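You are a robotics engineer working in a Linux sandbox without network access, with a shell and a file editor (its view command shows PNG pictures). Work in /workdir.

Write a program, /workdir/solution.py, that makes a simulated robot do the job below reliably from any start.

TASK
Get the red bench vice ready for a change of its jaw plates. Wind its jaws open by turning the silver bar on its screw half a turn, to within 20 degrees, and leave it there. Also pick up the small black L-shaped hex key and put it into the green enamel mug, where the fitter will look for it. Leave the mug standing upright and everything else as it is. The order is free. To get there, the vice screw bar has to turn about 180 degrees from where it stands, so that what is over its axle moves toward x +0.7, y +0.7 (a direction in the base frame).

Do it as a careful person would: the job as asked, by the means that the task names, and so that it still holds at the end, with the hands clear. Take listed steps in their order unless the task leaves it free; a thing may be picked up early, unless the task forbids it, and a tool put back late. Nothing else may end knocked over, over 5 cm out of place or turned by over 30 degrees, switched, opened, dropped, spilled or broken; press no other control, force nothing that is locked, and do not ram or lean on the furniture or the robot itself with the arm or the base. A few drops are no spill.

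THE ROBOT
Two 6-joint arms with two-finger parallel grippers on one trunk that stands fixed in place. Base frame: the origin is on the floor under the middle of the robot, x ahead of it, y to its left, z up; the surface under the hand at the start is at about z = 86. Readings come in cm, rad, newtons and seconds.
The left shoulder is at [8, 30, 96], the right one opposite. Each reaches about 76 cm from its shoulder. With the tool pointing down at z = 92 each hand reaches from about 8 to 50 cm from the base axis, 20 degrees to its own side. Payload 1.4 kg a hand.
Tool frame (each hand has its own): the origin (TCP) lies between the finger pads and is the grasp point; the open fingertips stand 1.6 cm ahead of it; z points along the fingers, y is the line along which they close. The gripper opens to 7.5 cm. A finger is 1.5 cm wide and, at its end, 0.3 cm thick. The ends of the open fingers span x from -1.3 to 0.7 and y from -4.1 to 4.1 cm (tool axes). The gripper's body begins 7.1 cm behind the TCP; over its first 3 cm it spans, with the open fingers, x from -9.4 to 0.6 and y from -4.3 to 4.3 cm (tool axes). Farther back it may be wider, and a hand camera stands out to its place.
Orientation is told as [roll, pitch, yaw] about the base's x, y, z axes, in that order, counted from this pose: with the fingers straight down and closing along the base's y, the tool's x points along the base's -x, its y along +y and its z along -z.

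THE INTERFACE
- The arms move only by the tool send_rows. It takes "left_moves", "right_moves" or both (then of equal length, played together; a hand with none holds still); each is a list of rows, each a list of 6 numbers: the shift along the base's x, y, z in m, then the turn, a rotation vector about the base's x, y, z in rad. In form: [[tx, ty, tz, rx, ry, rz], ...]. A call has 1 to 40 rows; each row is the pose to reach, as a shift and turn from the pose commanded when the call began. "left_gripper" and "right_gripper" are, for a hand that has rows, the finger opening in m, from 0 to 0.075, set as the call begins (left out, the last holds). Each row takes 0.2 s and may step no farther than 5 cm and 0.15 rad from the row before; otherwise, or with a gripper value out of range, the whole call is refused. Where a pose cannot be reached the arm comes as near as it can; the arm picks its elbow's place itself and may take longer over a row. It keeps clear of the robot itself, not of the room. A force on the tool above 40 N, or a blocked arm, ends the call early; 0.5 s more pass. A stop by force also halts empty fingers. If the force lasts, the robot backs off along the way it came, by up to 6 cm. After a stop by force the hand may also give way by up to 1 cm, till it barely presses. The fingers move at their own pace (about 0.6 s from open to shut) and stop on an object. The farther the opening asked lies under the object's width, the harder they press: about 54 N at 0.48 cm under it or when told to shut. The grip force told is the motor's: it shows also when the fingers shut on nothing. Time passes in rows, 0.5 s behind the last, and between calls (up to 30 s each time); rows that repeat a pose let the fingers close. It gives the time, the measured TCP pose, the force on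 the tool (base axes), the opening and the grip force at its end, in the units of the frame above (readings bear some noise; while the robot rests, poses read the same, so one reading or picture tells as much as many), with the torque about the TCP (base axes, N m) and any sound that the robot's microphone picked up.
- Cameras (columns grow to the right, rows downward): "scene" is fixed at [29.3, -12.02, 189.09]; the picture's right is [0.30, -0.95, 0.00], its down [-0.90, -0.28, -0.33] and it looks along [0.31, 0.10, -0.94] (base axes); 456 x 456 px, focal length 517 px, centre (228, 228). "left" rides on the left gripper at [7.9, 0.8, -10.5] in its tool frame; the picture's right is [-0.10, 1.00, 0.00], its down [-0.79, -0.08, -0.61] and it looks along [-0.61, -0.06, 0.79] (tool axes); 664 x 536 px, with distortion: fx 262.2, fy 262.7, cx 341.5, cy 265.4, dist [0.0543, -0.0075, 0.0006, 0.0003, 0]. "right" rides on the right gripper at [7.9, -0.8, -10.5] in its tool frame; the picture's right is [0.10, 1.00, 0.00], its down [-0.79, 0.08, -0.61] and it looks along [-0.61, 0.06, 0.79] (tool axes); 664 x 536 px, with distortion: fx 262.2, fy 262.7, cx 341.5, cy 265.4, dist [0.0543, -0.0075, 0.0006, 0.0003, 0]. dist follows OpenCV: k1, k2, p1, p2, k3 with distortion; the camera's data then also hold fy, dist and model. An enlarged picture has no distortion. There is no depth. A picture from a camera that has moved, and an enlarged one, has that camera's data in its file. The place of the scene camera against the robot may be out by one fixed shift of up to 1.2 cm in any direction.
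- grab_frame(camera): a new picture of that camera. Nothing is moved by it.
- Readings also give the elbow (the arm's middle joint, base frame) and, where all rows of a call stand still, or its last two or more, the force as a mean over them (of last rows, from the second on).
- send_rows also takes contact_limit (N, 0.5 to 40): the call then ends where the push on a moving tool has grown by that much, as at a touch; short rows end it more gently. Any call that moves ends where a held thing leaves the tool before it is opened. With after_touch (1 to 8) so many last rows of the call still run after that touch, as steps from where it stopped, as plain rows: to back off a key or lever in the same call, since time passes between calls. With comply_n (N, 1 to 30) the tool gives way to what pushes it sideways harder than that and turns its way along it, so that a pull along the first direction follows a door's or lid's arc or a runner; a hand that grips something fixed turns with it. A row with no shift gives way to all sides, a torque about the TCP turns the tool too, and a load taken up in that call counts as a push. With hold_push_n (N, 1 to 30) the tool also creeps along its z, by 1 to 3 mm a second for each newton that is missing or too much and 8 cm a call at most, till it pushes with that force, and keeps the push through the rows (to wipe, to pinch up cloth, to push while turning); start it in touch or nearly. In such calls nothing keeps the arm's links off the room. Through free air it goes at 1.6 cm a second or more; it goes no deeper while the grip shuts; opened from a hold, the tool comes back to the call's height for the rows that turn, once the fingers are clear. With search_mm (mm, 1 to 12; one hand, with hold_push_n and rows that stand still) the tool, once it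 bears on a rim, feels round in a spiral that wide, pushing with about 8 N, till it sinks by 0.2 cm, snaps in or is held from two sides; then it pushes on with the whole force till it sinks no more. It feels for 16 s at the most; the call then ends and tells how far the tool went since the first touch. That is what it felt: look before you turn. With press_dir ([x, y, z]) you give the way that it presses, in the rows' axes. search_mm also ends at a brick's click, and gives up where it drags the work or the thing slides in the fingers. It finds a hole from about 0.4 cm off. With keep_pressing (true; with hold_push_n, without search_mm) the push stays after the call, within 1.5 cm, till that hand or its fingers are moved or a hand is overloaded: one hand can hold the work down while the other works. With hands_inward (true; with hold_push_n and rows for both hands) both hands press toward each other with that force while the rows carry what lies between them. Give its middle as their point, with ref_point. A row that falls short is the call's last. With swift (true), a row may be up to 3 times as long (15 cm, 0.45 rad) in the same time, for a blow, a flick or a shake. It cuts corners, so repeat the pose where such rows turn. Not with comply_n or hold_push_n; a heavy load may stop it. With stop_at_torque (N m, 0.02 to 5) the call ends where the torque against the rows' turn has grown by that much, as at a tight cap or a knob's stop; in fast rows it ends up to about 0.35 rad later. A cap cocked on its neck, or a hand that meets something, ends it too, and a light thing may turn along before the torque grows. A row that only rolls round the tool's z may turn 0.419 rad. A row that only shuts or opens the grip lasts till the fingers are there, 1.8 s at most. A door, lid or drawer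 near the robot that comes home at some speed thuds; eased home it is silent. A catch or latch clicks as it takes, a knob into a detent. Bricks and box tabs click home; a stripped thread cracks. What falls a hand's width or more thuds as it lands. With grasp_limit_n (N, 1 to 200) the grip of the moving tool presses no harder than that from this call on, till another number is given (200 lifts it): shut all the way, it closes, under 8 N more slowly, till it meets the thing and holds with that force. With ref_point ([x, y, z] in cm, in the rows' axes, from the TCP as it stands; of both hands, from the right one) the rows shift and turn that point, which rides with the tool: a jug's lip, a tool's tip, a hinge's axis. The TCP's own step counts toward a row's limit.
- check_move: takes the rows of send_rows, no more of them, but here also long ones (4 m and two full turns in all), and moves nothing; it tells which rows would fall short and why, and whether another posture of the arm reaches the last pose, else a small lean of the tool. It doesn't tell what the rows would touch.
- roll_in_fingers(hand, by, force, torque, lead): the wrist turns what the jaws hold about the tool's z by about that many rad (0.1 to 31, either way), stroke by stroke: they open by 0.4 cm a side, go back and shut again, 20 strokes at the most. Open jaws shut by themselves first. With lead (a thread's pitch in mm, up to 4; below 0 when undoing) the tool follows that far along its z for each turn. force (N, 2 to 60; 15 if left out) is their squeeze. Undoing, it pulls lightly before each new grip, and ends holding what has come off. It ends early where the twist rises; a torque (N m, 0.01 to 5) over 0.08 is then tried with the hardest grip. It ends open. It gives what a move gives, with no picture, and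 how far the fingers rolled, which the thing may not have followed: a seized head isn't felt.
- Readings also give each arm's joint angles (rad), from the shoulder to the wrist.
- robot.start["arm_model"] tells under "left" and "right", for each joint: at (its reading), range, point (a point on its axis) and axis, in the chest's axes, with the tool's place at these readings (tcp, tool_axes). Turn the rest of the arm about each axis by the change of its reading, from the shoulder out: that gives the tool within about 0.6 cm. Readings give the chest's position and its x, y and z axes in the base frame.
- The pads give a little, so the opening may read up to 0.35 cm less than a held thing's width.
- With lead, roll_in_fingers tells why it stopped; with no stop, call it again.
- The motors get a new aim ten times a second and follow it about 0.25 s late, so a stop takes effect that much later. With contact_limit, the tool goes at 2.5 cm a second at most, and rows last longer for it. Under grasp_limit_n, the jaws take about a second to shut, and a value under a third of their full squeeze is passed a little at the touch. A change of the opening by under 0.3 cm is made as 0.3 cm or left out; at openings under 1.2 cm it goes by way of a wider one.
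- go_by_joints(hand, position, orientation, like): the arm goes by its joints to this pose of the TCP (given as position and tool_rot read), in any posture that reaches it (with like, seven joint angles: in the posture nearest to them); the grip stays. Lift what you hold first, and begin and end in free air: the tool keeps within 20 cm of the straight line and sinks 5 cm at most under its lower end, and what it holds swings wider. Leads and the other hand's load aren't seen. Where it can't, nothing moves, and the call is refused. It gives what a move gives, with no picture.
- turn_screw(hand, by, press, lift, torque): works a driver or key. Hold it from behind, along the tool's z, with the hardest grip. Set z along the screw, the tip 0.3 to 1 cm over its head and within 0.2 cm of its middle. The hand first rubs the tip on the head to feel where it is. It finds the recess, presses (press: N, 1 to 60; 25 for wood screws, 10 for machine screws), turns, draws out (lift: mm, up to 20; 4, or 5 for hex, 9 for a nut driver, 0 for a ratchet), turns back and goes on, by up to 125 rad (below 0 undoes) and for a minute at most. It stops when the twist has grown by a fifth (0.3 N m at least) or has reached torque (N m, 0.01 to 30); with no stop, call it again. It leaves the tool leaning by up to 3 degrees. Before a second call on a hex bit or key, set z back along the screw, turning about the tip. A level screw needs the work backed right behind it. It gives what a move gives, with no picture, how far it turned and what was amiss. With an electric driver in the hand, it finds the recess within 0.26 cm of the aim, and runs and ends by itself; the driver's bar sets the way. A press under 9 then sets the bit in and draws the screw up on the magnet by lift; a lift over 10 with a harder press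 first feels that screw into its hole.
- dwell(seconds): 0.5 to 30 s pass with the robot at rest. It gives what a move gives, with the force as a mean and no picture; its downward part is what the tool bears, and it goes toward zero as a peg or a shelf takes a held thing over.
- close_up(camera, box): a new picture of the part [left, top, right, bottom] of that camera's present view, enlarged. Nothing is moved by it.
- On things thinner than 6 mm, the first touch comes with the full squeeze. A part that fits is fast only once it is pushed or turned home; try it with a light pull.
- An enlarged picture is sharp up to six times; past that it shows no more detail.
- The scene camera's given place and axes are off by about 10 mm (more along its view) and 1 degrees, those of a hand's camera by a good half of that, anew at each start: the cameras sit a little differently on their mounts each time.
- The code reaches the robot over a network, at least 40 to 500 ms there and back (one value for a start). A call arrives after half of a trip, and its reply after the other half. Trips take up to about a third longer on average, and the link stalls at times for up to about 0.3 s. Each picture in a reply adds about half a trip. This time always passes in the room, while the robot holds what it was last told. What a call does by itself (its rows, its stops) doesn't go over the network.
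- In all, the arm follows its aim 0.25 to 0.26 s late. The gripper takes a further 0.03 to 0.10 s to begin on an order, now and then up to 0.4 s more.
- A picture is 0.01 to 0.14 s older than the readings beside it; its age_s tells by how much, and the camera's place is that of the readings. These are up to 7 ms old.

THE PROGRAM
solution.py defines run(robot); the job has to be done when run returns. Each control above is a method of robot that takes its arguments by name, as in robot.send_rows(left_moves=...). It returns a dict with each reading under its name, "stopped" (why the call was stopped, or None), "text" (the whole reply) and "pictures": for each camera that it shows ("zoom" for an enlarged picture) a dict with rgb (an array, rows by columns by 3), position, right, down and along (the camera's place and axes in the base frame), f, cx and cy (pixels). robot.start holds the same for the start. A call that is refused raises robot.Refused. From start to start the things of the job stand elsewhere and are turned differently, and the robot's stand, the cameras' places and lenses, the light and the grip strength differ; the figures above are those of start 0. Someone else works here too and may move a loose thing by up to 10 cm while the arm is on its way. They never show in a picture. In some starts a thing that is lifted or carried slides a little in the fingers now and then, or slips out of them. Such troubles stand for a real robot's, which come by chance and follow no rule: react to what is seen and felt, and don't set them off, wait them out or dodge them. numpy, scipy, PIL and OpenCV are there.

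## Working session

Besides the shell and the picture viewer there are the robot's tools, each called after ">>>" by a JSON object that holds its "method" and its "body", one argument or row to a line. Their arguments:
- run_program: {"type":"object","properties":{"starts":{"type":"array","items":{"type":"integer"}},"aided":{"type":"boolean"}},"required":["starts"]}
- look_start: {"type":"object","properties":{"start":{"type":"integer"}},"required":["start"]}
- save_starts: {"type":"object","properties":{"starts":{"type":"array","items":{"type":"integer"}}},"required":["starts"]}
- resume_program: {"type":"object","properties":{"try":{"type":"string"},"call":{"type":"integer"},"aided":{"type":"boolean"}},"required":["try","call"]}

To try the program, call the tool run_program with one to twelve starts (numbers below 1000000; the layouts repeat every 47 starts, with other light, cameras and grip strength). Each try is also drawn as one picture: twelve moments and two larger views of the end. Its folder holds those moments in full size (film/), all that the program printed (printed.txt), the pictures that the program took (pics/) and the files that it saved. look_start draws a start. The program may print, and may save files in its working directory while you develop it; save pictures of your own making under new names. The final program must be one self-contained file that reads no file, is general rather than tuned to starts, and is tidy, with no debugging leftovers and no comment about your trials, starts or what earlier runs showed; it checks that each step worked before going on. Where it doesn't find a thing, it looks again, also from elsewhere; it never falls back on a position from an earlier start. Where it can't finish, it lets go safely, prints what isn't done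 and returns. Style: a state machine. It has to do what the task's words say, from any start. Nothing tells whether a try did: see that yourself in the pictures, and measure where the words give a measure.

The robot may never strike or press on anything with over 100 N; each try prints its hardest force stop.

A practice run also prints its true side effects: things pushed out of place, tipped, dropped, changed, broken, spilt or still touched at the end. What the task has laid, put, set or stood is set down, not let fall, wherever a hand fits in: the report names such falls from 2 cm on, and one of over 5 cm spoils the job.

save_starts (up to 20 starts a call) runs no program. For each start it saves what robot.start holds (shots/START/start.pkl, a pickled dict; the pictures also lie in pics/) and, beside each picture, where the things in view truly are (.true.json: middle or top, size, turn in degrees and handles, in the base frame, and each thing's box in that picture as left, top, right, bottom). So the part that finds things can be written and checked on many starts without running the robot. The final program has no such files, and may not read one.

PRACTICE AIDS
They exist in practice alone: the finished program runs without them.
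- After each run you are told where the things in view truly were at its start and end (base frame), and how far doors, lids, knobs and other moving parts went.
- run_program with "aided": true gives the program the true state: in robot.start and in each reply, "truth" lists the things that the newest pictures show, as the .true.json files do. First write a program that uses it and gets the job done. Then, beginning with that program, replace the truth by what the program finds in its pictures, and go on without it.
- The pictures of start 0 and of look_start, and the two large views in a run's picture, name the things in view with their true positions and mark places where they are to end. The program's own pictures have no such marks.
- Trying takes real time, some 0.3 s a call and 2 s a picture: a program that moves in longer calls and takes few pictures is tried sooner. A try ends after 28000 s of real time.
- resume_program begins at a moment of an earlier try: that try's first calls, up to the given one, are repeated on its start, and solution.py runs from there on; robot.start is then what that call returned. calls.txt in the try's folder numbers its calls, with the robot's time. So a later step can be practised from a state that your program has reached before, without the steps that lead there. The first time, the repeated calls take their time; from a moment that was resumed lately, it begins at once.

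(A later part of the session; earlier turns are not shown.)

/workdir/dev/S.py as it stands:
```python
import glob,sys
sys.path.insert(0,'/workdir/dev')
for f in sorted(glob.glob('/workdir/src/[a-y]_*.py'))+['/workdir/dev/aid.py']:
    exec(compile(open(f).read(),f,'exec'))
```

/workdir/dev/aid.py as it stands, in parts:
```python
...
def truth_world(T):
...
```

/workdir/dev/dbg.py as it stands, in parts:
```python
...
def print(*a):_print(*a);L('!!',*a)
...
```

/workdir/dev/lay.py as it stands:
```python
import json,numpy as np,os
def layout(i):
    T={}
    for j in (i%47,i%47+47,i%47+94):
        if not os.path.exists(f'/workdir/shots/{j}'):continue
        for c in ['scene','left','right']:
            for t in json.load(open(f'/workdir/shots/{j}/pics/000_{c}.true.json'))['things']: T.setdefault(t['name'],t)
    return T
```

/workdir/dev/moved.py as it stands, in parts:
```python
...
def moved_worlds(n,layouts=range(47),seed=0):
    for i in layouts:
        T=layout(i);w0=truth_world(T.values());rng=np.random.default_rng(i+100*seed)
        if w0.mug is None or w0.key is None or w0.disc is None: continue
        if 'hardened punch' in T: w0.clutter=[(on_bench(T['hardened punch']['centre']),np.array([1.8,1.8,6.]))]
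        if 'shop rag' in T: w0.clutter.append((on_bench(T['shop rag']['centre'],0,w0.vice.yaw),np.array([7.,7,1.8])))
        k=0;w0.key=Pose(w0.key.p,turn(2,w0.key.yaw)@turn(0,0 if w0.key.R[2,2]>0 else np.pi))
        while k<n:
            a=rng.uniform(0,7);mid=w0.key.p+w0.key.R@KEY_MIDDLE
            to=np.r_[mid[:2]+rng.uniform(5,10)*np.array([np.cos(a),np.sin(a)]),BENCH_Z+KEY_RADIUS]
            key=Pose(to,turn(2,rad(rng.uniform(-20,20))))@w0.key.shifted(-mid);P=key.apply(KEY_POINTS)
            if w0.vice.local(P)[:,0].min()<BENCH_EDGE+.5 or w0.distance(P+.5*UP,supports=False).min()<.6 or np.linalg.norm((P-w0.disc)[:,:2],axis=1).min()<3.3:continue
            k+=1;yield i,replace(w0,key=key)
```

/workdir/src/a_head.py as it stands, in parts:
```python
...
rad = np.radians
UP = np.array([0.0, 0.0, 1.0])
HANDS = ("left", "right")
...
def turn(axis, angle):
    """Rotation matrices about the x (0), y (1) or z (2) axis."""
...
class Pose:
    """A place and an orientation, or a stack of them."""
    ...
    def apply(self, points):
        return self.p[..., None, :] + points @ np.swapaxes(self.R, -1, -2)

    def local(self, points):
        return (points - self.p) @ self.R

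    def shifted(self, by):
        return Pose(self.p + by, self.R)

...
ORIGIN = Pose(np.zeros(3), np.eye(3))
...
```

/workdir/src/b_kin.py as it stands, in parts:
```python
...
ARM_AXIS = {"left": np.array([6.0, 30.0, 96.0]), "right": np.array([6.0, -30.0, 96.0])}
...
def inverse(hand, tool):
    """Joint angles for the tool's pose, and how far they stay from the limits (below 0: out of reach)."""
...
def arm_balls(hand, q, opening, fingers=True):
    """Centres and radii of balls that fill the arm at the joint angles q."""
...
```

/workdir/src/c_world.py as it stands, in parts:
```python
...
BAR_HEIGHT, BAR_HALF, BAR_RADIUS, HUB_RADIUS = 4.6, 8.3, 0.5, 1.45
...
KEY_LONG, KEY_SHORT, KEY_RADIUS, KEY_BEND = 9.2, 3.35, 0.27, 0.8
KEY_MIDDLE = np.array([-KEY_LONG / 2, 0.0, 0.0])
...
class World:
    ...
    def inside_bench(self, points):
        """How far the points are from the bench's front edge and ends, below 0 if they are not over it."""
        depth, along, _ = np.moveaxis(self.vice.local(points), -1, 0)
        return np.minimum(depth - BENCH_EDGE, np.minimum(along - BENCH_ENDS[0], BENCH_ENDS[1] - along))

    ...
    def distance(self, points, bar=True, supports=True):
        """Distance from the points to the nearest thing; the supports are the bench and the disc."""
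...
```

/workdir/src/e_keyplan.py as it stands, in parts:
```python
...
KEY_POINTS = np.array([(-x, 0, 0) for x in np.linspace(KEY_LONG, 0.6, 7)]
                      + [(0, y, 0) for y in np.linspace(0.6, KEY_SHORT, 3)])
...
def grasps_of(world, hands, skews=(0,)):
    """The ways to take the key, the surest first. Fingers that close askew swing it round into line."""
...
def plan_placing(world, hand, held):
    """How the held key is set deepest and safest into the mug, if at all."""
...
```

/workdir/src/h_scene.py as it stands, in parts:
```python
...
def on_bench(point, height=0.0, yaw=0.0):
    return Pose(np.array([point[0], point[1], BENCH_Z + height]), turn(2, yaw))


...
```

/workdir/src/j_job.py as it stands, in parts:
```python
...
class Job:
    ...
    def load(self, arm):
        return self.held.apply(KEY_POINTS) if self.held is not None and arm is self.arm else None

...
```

```bash
cd /workdir/dev; cat > t0.py <<'E'
from S import *
from lay import layout
for i in map(int,sys.argv[1:]):
    T=layout(i);w=truth_world(T.values())
    w.clutter=[(on_bench(T['hardened punch']['centre']),np.array([1.8,1.8,6.]))] if 'hardened punch' in T else []
    if 'shop rag' in T: w.clutter.append((on_bench(T['shop rag']['centre'],0,w.vice.yaw),np.array([7.,7,1.8])))
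    print('layout',i,'mug',w.vice.local(w.mug).round(),'disc',w.vice.local(w.disc).round());known={}
    for u in range(34,8,-3):
        row=''
        for v in range(15,-33,-3):
            mid=w.vice.apply(np.array([[u,v,-BAR_HEIGHT+KEY_RADIUS]]))[0];n=0;best=9
            if max(np.linalg.norm((mid-a)[:2]) for a in ARM_AXIS.values())<79:
              for yaw in rad(np.arange(0,360,20)):
                key=Pose(mid,turn(2,yaw))@ORIGIN.shifted(-KEY_MIDDLE);P=key.apply(KEY_POINTS)
                if w.inside_bench(P).min()<1.5 or w.distance(P+UP).min()<.99 or np.linalg.norm((P-w.disc)[:,:2],axis=1).min()<4:continue
                x=replace(w,key=key)
                if not grasps_of(x,['right']):continue
                for g in grasps_of(x,['left']):
                    k=(*np.round(g.held.local(g.pinch.p)),*np.round(g.held.R[:,0],1))
                    if k not in known:known[k]=plan_placing(w,'left',g.held)
                    if known[k]:n+=1;best=min(best,known[k].cost);break
            row+=' %2d/%d'%(n,best) if n else '   . '
        print('%2d'%u,row,flush=True)
E
(timeout 550 python3 t0.py 5 26 > /tmp/a.txt 2>&1 & timeout 550 python3 t0.py 6 > /tmp/b.txt 2>&1; wait); cat /tmp/a.txt /tmp/b.txt; cut -c1-150 ../runs/023_start5/log.txt | grep -A14 "^HAND_OVER"; grep -v "^ *findkey" ../runs/023_start6/log.txt | sed -n '/HAND_OVER t244/,$p' | cut -c1-130 | head -50
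```

```text
layout 5 mug [44. -5. -5.] disc [ 17. -16.  -3.]
34    .    .    .    .    .    .    .    .    .    .    .    .    .    .    .    . 
31    .    .    .    .    .    .    .    .    .    .    .    .    .    .    .    . 
28    .    .    .    .    .    .    .    .    .    .    .    .    .    .    .    . 
25    .    .    .    .    .    .    .    .    .    .    .    .    .    .    .    . 
22   1/3  1/4   .    .    .    .    .    .    .    .    .    .    .    .    .    . 
19   1/4  3/4   .    .    .    .    .    .    .    .    .    .    .    .    .    . 
16   1/2  3/4   .    .    .    .    .    .    .    .    .    .    .    .    .    . 
13   2/2  1/2   .    .    .    .    .    .    .    .    .    .    .    .    .    . 
10    .    .    .    .    .    .    .    .    .    .    .    .    .    .    .    . 
layout 26 mug [33.  7. -5.] disc [ 17. -12.  -3.]
34    .    .    .    .    .    .    .    .    .    .    .    .    .    .    .    . 
31    .    .    .    .    .    .    .    .    .    .    .    .    .    .    .    . 
28    .    .    .    .    .    .    .    .    .    .    .    .    .    .    .    . 
25    .    .    .    .    .    .    .    .    .    .    .    .    .    .    .    . 
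22   1/3  1/2  2/3   .    .    .    .    .    .    .    .    .    .    .    .    . 
19   2/2  3/2   .    .    .    .    .    .    .    .    .    .    .    .    .    . 
16   2/1  3/3   .    .    .    .    .    .    .    .    .    .    .    .    .    . 
13   2/1  1/0   .    .    .    .    .    .    .    .    .    .    .    .    .    . 
10    .    .    .    .    .    .    .    .    .    .    .    .    .    .    .    . 
layout 6 mug [27. -8. -5.] disc [  9. -21.  -3.]
34    .    .    .    .    .    .    .    .    .    .    .    .    .    .    .    . 
31    .    .    .    .    .    .    .    .    .    .    .    .    .    .    .    . 
28    .    .    .    .    .    .    .    .    .    .    .    .    .    .    .    . 
25    .    .    .    .    .    .    .    .    .    .    .    .    .    .    .    . 
22    .    .    .    .    .    .    .    .    .    .    .   1/4   .    .    .    . 
19    .    .    .    .    .    .    .    .    .    .    .   1/4  2/4  1/4  1/4   . 
16    .    .    .    .    .    .    .    .    .    .   1/4  1/4  2/4  1/4  2/4  2/4
13    .    .    .    .    .    .    .    .    .    .   1/4  2/4   .    .    .   1/4
10    .    .    .    .    .    .    .    .    .    .    .    .    .    .    .    . 
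HAND_OVER t55 call 39
   fit 11 measure_hold q [0.77] sh [0.47] s 0.52 d [ 0.11 -0.01  0.25] [-2.9 -0.9 -0.7] prior 0.6
   fit 12 sight q [0.72 0.39] sh [0.87 1.  ] s 0.50 d [0.3  0.81 0.3 ] [-4.7  5.3  0.6] prior 1.0
   fit 13 sight q [0.71 0.36] sh [0.68 1.  ] s 0.47 d [-0.15  0.01 -0.03] [ 0.3 -0.5 -1.1] prior 0.3
   fit 14 sight q [0.68 0.17] sh [0.73 1.  ] s 0.38 d [ 0.09  0.04 -0.03] [ 0.3 -0.7  0.4] prior 0.5
   fit 15 sight q [0.62 0.25] sh [0.49 1.  ] s 0.34 d [ 0.04 -0.3  -0.12] [-0.5  0.2 -0.6] prior 0.4
!! HAND_OVER: no free way for the right arm
   grasp left at [-3.2 -0.   0. ] leg in tool [-0.97 -0.   -0.26] y.z -0.39 open 3.0 bite 1.30 cost 1.8
   arm l shift [-0.21 -0.83 -0.34] twist [ 4.2 -4.   0.1] scene [-2.36 -0.83  0.  ] w 0.42 cpu 5
RECOVER t89 call 58
   arm l shift [-0.21 -0.83 -0.34] twist [ 4.2 -4.   0.1] scene [-2.36 -0.83  0.  ] w 0.42 cpu 0
SURVEY t89 call 58
CARRY_KEY t101 call 63
   placing lift 3.4 cost 3.9
   fit 16 sight q [0.85 0.72] sh [1.   0.42] s 0.68 d [ 0.86 -0.08 -1.11] [ 3.8 -2.6  0.4] prior 1.0
HAND_OVER t244 call 147
   fit 57 measure_hold q [0.59] sh [0.16] s 0.24 d [ 0.01 -0.02 -0.06] [0.9 1.9 0.2] prior 0.6
   fit 58 sight q [0.68 0.42] sh [0.64 1.  ] s 0.46 d [-0.36 -1.18 -0.4 ] [ 2.2  0.6 -3.5] prior 1.0
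   fit 59 sight q [0.71 0.42] sh [0.5 1. ] s 0.46 d [ 0.06 -0.04  0.01] [0.2 0.1 0. ] prior 0.3
   fit 60 sight q [0.73 0.48] sh [0.81 1.  ] s 0.54 d [ 0.21 -0.07 -0.4 ] [0.2 0.6 3.8] prior 0.5
   fit 61 sight q [0.76 0.63] sh [0.68 1.  ] s 0.60 d [-0.14 -0.55  0.34] [0.6 0.6 2.6] prior 0.4
!! HAND_OVER: the left hand did not get to its place
   grasp right at [-7.9  0.  -0. ] leg in tool [-0.87 -0.    0.5 ] y.z 0.98 open 3.0 bite 1.30 cost 2.0
   arm r shift [-0.36  0.37  1.54] twist [-1.1  1.6 -0.1] scene [1.98 0.55 0.  ] w 0.43 cpu 4
RECOVER t286 call 170
   arm r shift [-0.36  0.37  1.54] twist [-1.1  1.6 -0.1] scene [1.98 0.55 0.  ] w 0.43 cpu 0
SURVEY t286 call 170
CARRY_KEY t294 call 174
   placing None
   arm r shift [-0.36  0.37  1.54] twist [-1.1  1.6 -0.1] scene [1.98 0.55 0.  ] w 0.43 cpu 0
HAND_OVER t294 call 174
   fit 62 measure_hold q [0.53] sh [0.28] s 0.25 d [-0.88  0.02 -0.33] [  6.6 -18.1  -0.8] prior 0.6
   fit 63 sight q [0.66 0.48] sh [0.8 1. ] s 0.52 d [-0.34 -0.23 -0.12] [ 0.6 -1.7 -0.7] prior 0.5
   fit 64 sight q [0.62 0.49] sh [0.65 1.  ] s 0.49 d [-0.02  0.01 -0.04] [ 0.3 -0.6 -0.1] prior 0.3
   fit 65 sight q [0.7  0.55] sh [0.68 1.  ] s 0.54 d [ 0.32  0.55 -0.3 ] [ 0.  -0.3  1.8] prior 0.4
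   fit 66 sight q [0.76 0.61] sh [0.69 1.  ] s 0.60 d [ 0.15  0.43 -0.15] [-0.8 -0.8  0.9] prior 0.4
!! HAND_OVER: the left hand did not get to its place
   grasp right at [-7.9  0.  -0. ] leg in tool [-0.87 -0.    0.5 ] y.z 0.98 open 3.0 bite 1.30 cost 2.0
   arm r shift [-0.36  0.37  1.54] twist [-1.1  1.6 -0.1] scene [1.98 0.55 0.  ] w 0.43 cpu 4
RECOVER t335 call 196
   arm r shift [-0.36  0.37  1.54] twist [-1.1  1.6 -0.1] scene [1.98 0.55 0.  ] w 0.43 cpu 0
SURVEY t335 call 196
CARRY_KEY t342 call 200
   placing None
   arm r shift [-0.36  0.37  1.54] twist [-1.1  1.6 -0.1] scene [1.98 0.55 0.  ] w 0.40 cpu 0
HAND_OVER t342 call 200
   fit 67 measure_hold q [0.51] sh [0.26] s 0.23 d [-0.92  0.01 -0.38] [  8.2 -19.2  -0.6] prior 0.6
   fit 68 sight q [0.66 0.31] sh [0.61 1.  ] s 0.39 d [-0.44 -0.6  -0.22] [ 0.4 -0.4 -1.2] prior 0.5
   fit 69 sight q [0.68 0.32] sh [0.57 1.  ] s 0.42 d [-0.   -0.03 -0.02] [ 0.1 -0.3 -0. ] prior 0.3
   fit 70 sight q [0.65 0.37] sh [0.78 1.  ] s 0.45 d [ 0.26  0.39 -0.16] [-0.3 -0.3  2.1] prior 0.4
   fit 71 sight q [0.75 0.34] sh [0.51 1.  ] s 0.41 d [-0.19 -0.37  0.39] [-0.9 -0.5 -1.6] prior 0.4
!! HAND_OVER: no free way for the right arm
   grasp left at [-1.9  0.  -0. ] leg in tool [ 0.87 -0.   -0.5 ] y.z 0.55 open 3.0 bite 1.30 cost 2.2
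   arm l shift [0.37 1.78 0.25] twist [ 0.3  1.  -3.8] scene [1.98 0.55 0.  ] w 0.40 cpu 4
RECOVER t382 call 222
   arm l shift [0.37 1.78 0.25] twist [ 0.3  1.  -3.8] scene [1.98 0.55 0.  ] w 0.40 cpu 0
SURVEY t382 call 222
CARRY_KEY t395 call 227
   placing None
   arm l shift [0.37 1.78 0.25] twist [ 0.3  1.  -3.8] scene [1.98 0.55 0.  ] w 0.40 cpu 0
HAND_OVER t395 call 227
   fit 72 measure_hold q [0.79] sh [0.44] s 0.49 d [-0.49  0.03  0.05] [-29.9  -1.6  -0.2] prior 0.6
   fit 73 sight q [0.64 0.69] sh [1. 1.] s 0.64 d [ 1.14 -0.95  0.23] [-3.4 -0.2  3.9] prior 1.0
   fit 74 sight q [0.6  0.74] sh [1. 1.] s 0.66 d [ 0.06  0.   -0.1 ] [-0.1 -0.4  0. ] prior 0.3
   fit 75 sight q [0.5  0.56] sh [1. 1.] s 0.53 d [ 0.12 -0.08  0.15] [-0.7  0.1 -0.8] prior 0.5
```

```bash
cd /workdir/runs/023_start6; awk '$1>=147 && $1<=170' moves.txt | cut -c1-130; grep -n "^16[2-6]" calls.txt | cut -c1-300; cd ../../dev; cat > t0.py <<'E'
from S import *
M=pickle.load(open('/workdir/runs/023_start6/mv.pkl','rb'))
def P(r,h): return Pose(np.array(r[h+'_position']),Rotation.from_euler('xyz',r[h+'_tool_rot']).as_matrix()@np.diag([-1.,1,-1]))
for c,k,r,st in M:
    if 128<c<145 or 150<c<168 or 205<c<222:
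        q={h:inverse(h,P(r,h)) for h in HANDS};B=[arm_balls(h,q[h][0],r[h+'_grip_width']) for h in HANDS]
        D=np.linalg.norm(B[0][0][:,None]-B[1][0],axis=-1)-B[0][1][:,None]-B[1][1];i,j=np.unravel_index(D.argmin(),D.shape)
        print(c,list(k)[0][0],'apart %.1f'%D.min(),i,j,'tcp %.1f'%np.linalg.norm(P(r,'left').p-P(r,'right').p),'slack %.2f %.2f'%(q['left'][1],q['right'][1]),P(r,'left').p,P(r,'right').p,r['left_force'],r['right_force'])
E
python3 t0.py
```

```text
148 t251 r rows 14 last [ 0.65 -1.4  -0.3 ] pos [ 64.2   -9.83 104.51] F [0.6 0.1 0.8] w 0.43 
149 t254 r rows 14 last [ 2.02 -0.74 -8.39] pos [ 66.22 -10.58  96.44] F [-3.5  0.1  2.1] w 0.43 
150 t256 r rows 3 last [-1.31  0.19 -3.24] pos [ 64.96 -10.4   93.28] F [-2.1  0.4  1.9] w 0.43 
153 t262 l rows 18 last [ 29.89 -33.58  -1.91] pos [54.7  -3.54 99.  ] F [-9.7 10.4 -3.9] w 2.99 
158 t268 l rows 6 last [ 1.98 -1.59 -2.31] pos [56.64 -5.13 96.71] F [-7.1  5.6 -1.7] w 2.99 
161 t271 l rows 5 last [ 1.64 -0.04 -1.86] pos [58.32 -5.32 94.87] F [-3.8  3.2  1.2] w 2.99 
164 t275 l rows 5 last [-0.61 -0.06 -1.24] pos [57.92 -5.03 93.69] F [0.1 1.4 1.3] w 2.99 
165 t276 l rows 3 last [ 0.33  0.34 -0.01] pos [58.05 -4.86 93.15] F [ 1.1 -1.  -0.6] w 2.99 
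166 t278 l rows 3 last [-0.1  -0.3   1.89] pos [58.02 -4.86 94.32] F [ 2.3 -2.1 -1.8] w 2.99 
167 t279 l rows 3 last [-0.   -0.29 -1.95] pos [57.88 -5.25 93.72] F [-1.1  1.9  1.5] w 2.99 
168 t280 l rows 4 last [0. 0. 0.] pos [57.88 -5.25 93.72] F [-2.   1.6  0.1] w 2.99 
169 t282 l rows 5 last [-3.21 -0.14  5.7 ] pos [55.03 -5.63 97.91] F [ 2.8 -2.5 -0.4] w 2.99 
170 t286 l rows 18 last [-29.9   35.74   1.08] pos [25.06 30.12 99.83] F [1.4 0.8 1.2] w 2.99 
162:162 272.5 s dwell
163:163 272.7 s grab_frame
164:164 274.9 s send_rows
165:165 276.2 s send_rows
166:166 277.5 s send_rows
129 r apart 6.9 16 29 tcp 10.4 slack 0.22 0.53 [ 67.24  -6.45 106.27] [ 59.58 -13.42 106.39] [4.4, -3.1, 0.1] [0.0, 0.0, 1.0]
134 r apart 4.6 35 28 tcp 7.9 slack 0.22 0.55 [ 67.24  -6.45 106.28] [ 61.11 -11.32 105.16] [4.8, -3.8, 0.3] [-5.4, 0.4, -0.4]
137 r apart 2.9 35 27 tcp 5.8 slack 0.22 0.57 [ 67.24  -6.45 106.28] [ 62.49  -9.68 106.02] [5.5, -2.3, -0.3] [-6.8, -0.8, -1.7]
140 r apart 1.2 35 27 tcp 4.9 slack 0.22 0.59 [ 67.24  -6.45 106.28] [ 63.11  -8.53 104.76] [5.4, -2.0, 0.4] [-5.7, -0.5, -0.1]
141 r apart 1.3 35 27 tcp 4.6 slack 0.23 0.58 [ 67.24  -6.41 106.04] [ 63.18  -8.45 105.11] [3.2, -2.0, -1.4] [-5.2, -1.5, -0.5]
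142 l apart 1.2 35 27 tcp 4.7 slack 0.22 0.58 [ 67.25  -6.38 106.08] [ 63.17  -8.45 105.1 ] [4.2, -2.1, -0.4] [-5.5, 0.1, 0.6]
143 l apart 1.4 27 27 tcp 4.8 slack 0.22 0.58 [ 63.    -3.93 106.66] [ 63.17  -8.45 105.1 ] [4.7, -2.4, -0.2] [-4.6, -1.3, 0.1]
144 l apart 37.1 6 16 tcp 42.2 slack 0.58 0.58 [ 37.48  24.85 102.3 ] [ 63.17  -8.45 105.1 ] [-1.2, 0.8, -2.1] [-4.7, -1.4, 0.5]
153 l apart 8.1 18 2 tcp 13.6 slack 0.34 0.32 [54.7  -3.54 99.  ] [ 64.95 -10.41  93.26] [-9.7, 10.4, -3.9] [-0.1, 0.3, 1.3]
158 l apart 5.7 22 2 tcp 10.4 slack 0.19 0.32 [56.64 -5.13 96.71] [ 64.94 -10.4   93.25] [-7.1, 5.6, -1.7] [-0.4, -0.1, 1.2]
161 l apart 4.3 22 26 tcp 8.5 slack -0.00 0.32 [58.32 -5.32 94.87] [ 64.94 -10.4   93.25] [-3.8, 3.2, 1.2] [-0.1, -0.3, 1.9]
164 l apart 4.1 26 2 tcp 8.8 slack 0.01 0.32 [57.92 -5.03 93.69] [ 64.94 -10.4   93.25] [0.1, 1.4, 1.3] [-0.6, 0.0, 2.3]
165 l apart 3.9 26 2 tcp 8.8 slack 0.00 0.32 [58.05 -4.86 93.15] [ 64.94 -10.4   93.25] [1.1, -1.0, -0.6] [-0.4, 0.6, 1.5]
166 l apart 4.6 22 26 tcp 8.9 slack 0.00 0.32 [58.02 -4.86 94.32] [ 64.94 -10.4   93.25] [2.3, -2.1, -1.8] [-0.2, -0.4, 0.8]
167 l apart 4.0 26 2 tcp 8.8 slack 0.00 0.32 [57.88 -5.25 93.72] [ 64.94 -10.4   93.25] [-1.1, 1.9, 1.5] [0.0, -0.8, 1.0]
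210 l apart 4.7 24 2 tcp 10.1 slack 0.12 0.34 [56.21 -5.56 95.6 ] [ 64.6  -10.44  92.92] [-8.2, 9.4, -3.2] [-4.5, -0.8, 2.5]
213 l apart 3.9 22 26 tcp 8.4 slack 0.00 0.34 [58.05 -5.38 94.1 ] [ 64.6  -10.44  92.92] [-2.3, 2.3, -0.5] [-3.9, -1.6, 2.2]
216 l apart 2.7 22 26 tcp 7.1 slack -0.00 0.34 [58.89 -6.22 93.67] [ 64.6  -10.44  92.92] [0.2, 0.9, 0.9] [-3.6, -0.2, 2.2]
217 l apart 2.8 24 26 tcp 7.4 slack 0.00 0.34 [58.6  -6.13 92.8 ] [ 64.6  -10.44  92.92] [0.5, -1.4, -0.7] [-4.4, -0.2, 0.8]
218 l apart 3.2 24 26 tcp 7.5 slack -0.00 0.34 [58.99 -5.54 93.32] [ 64.6  -10.44  92.92] [0.4, -0.2, 0.0] [-4.4, -0.5, 2.9]
219 l apart 2.6 22 26 tcp 7.1 slack -0.00 0.34 [58.78 -6.42 93.37] [ 64.6  -10.44  92.92] [0.2, -1.3, -0.6] [-3.9, -0.6, 1.4]
220 l apart 3.4 22 24 tcp 7.1 slack 0.00 0.34 [58.95 -6.11 93.43] [ 64.6  -10.44  92.88] [-0.4, 0.8, -0.1] [-4.9, -1.3, 1.7]
221 r apart 3.1 24 26 tcp 7.2 slack 0.00 0.34 [58.94 -6.15 93.41] [ 64.6  -10.51  92.86] [-0.7, 0.7, 0.1] [3.2, -0.4, -0.2]
```

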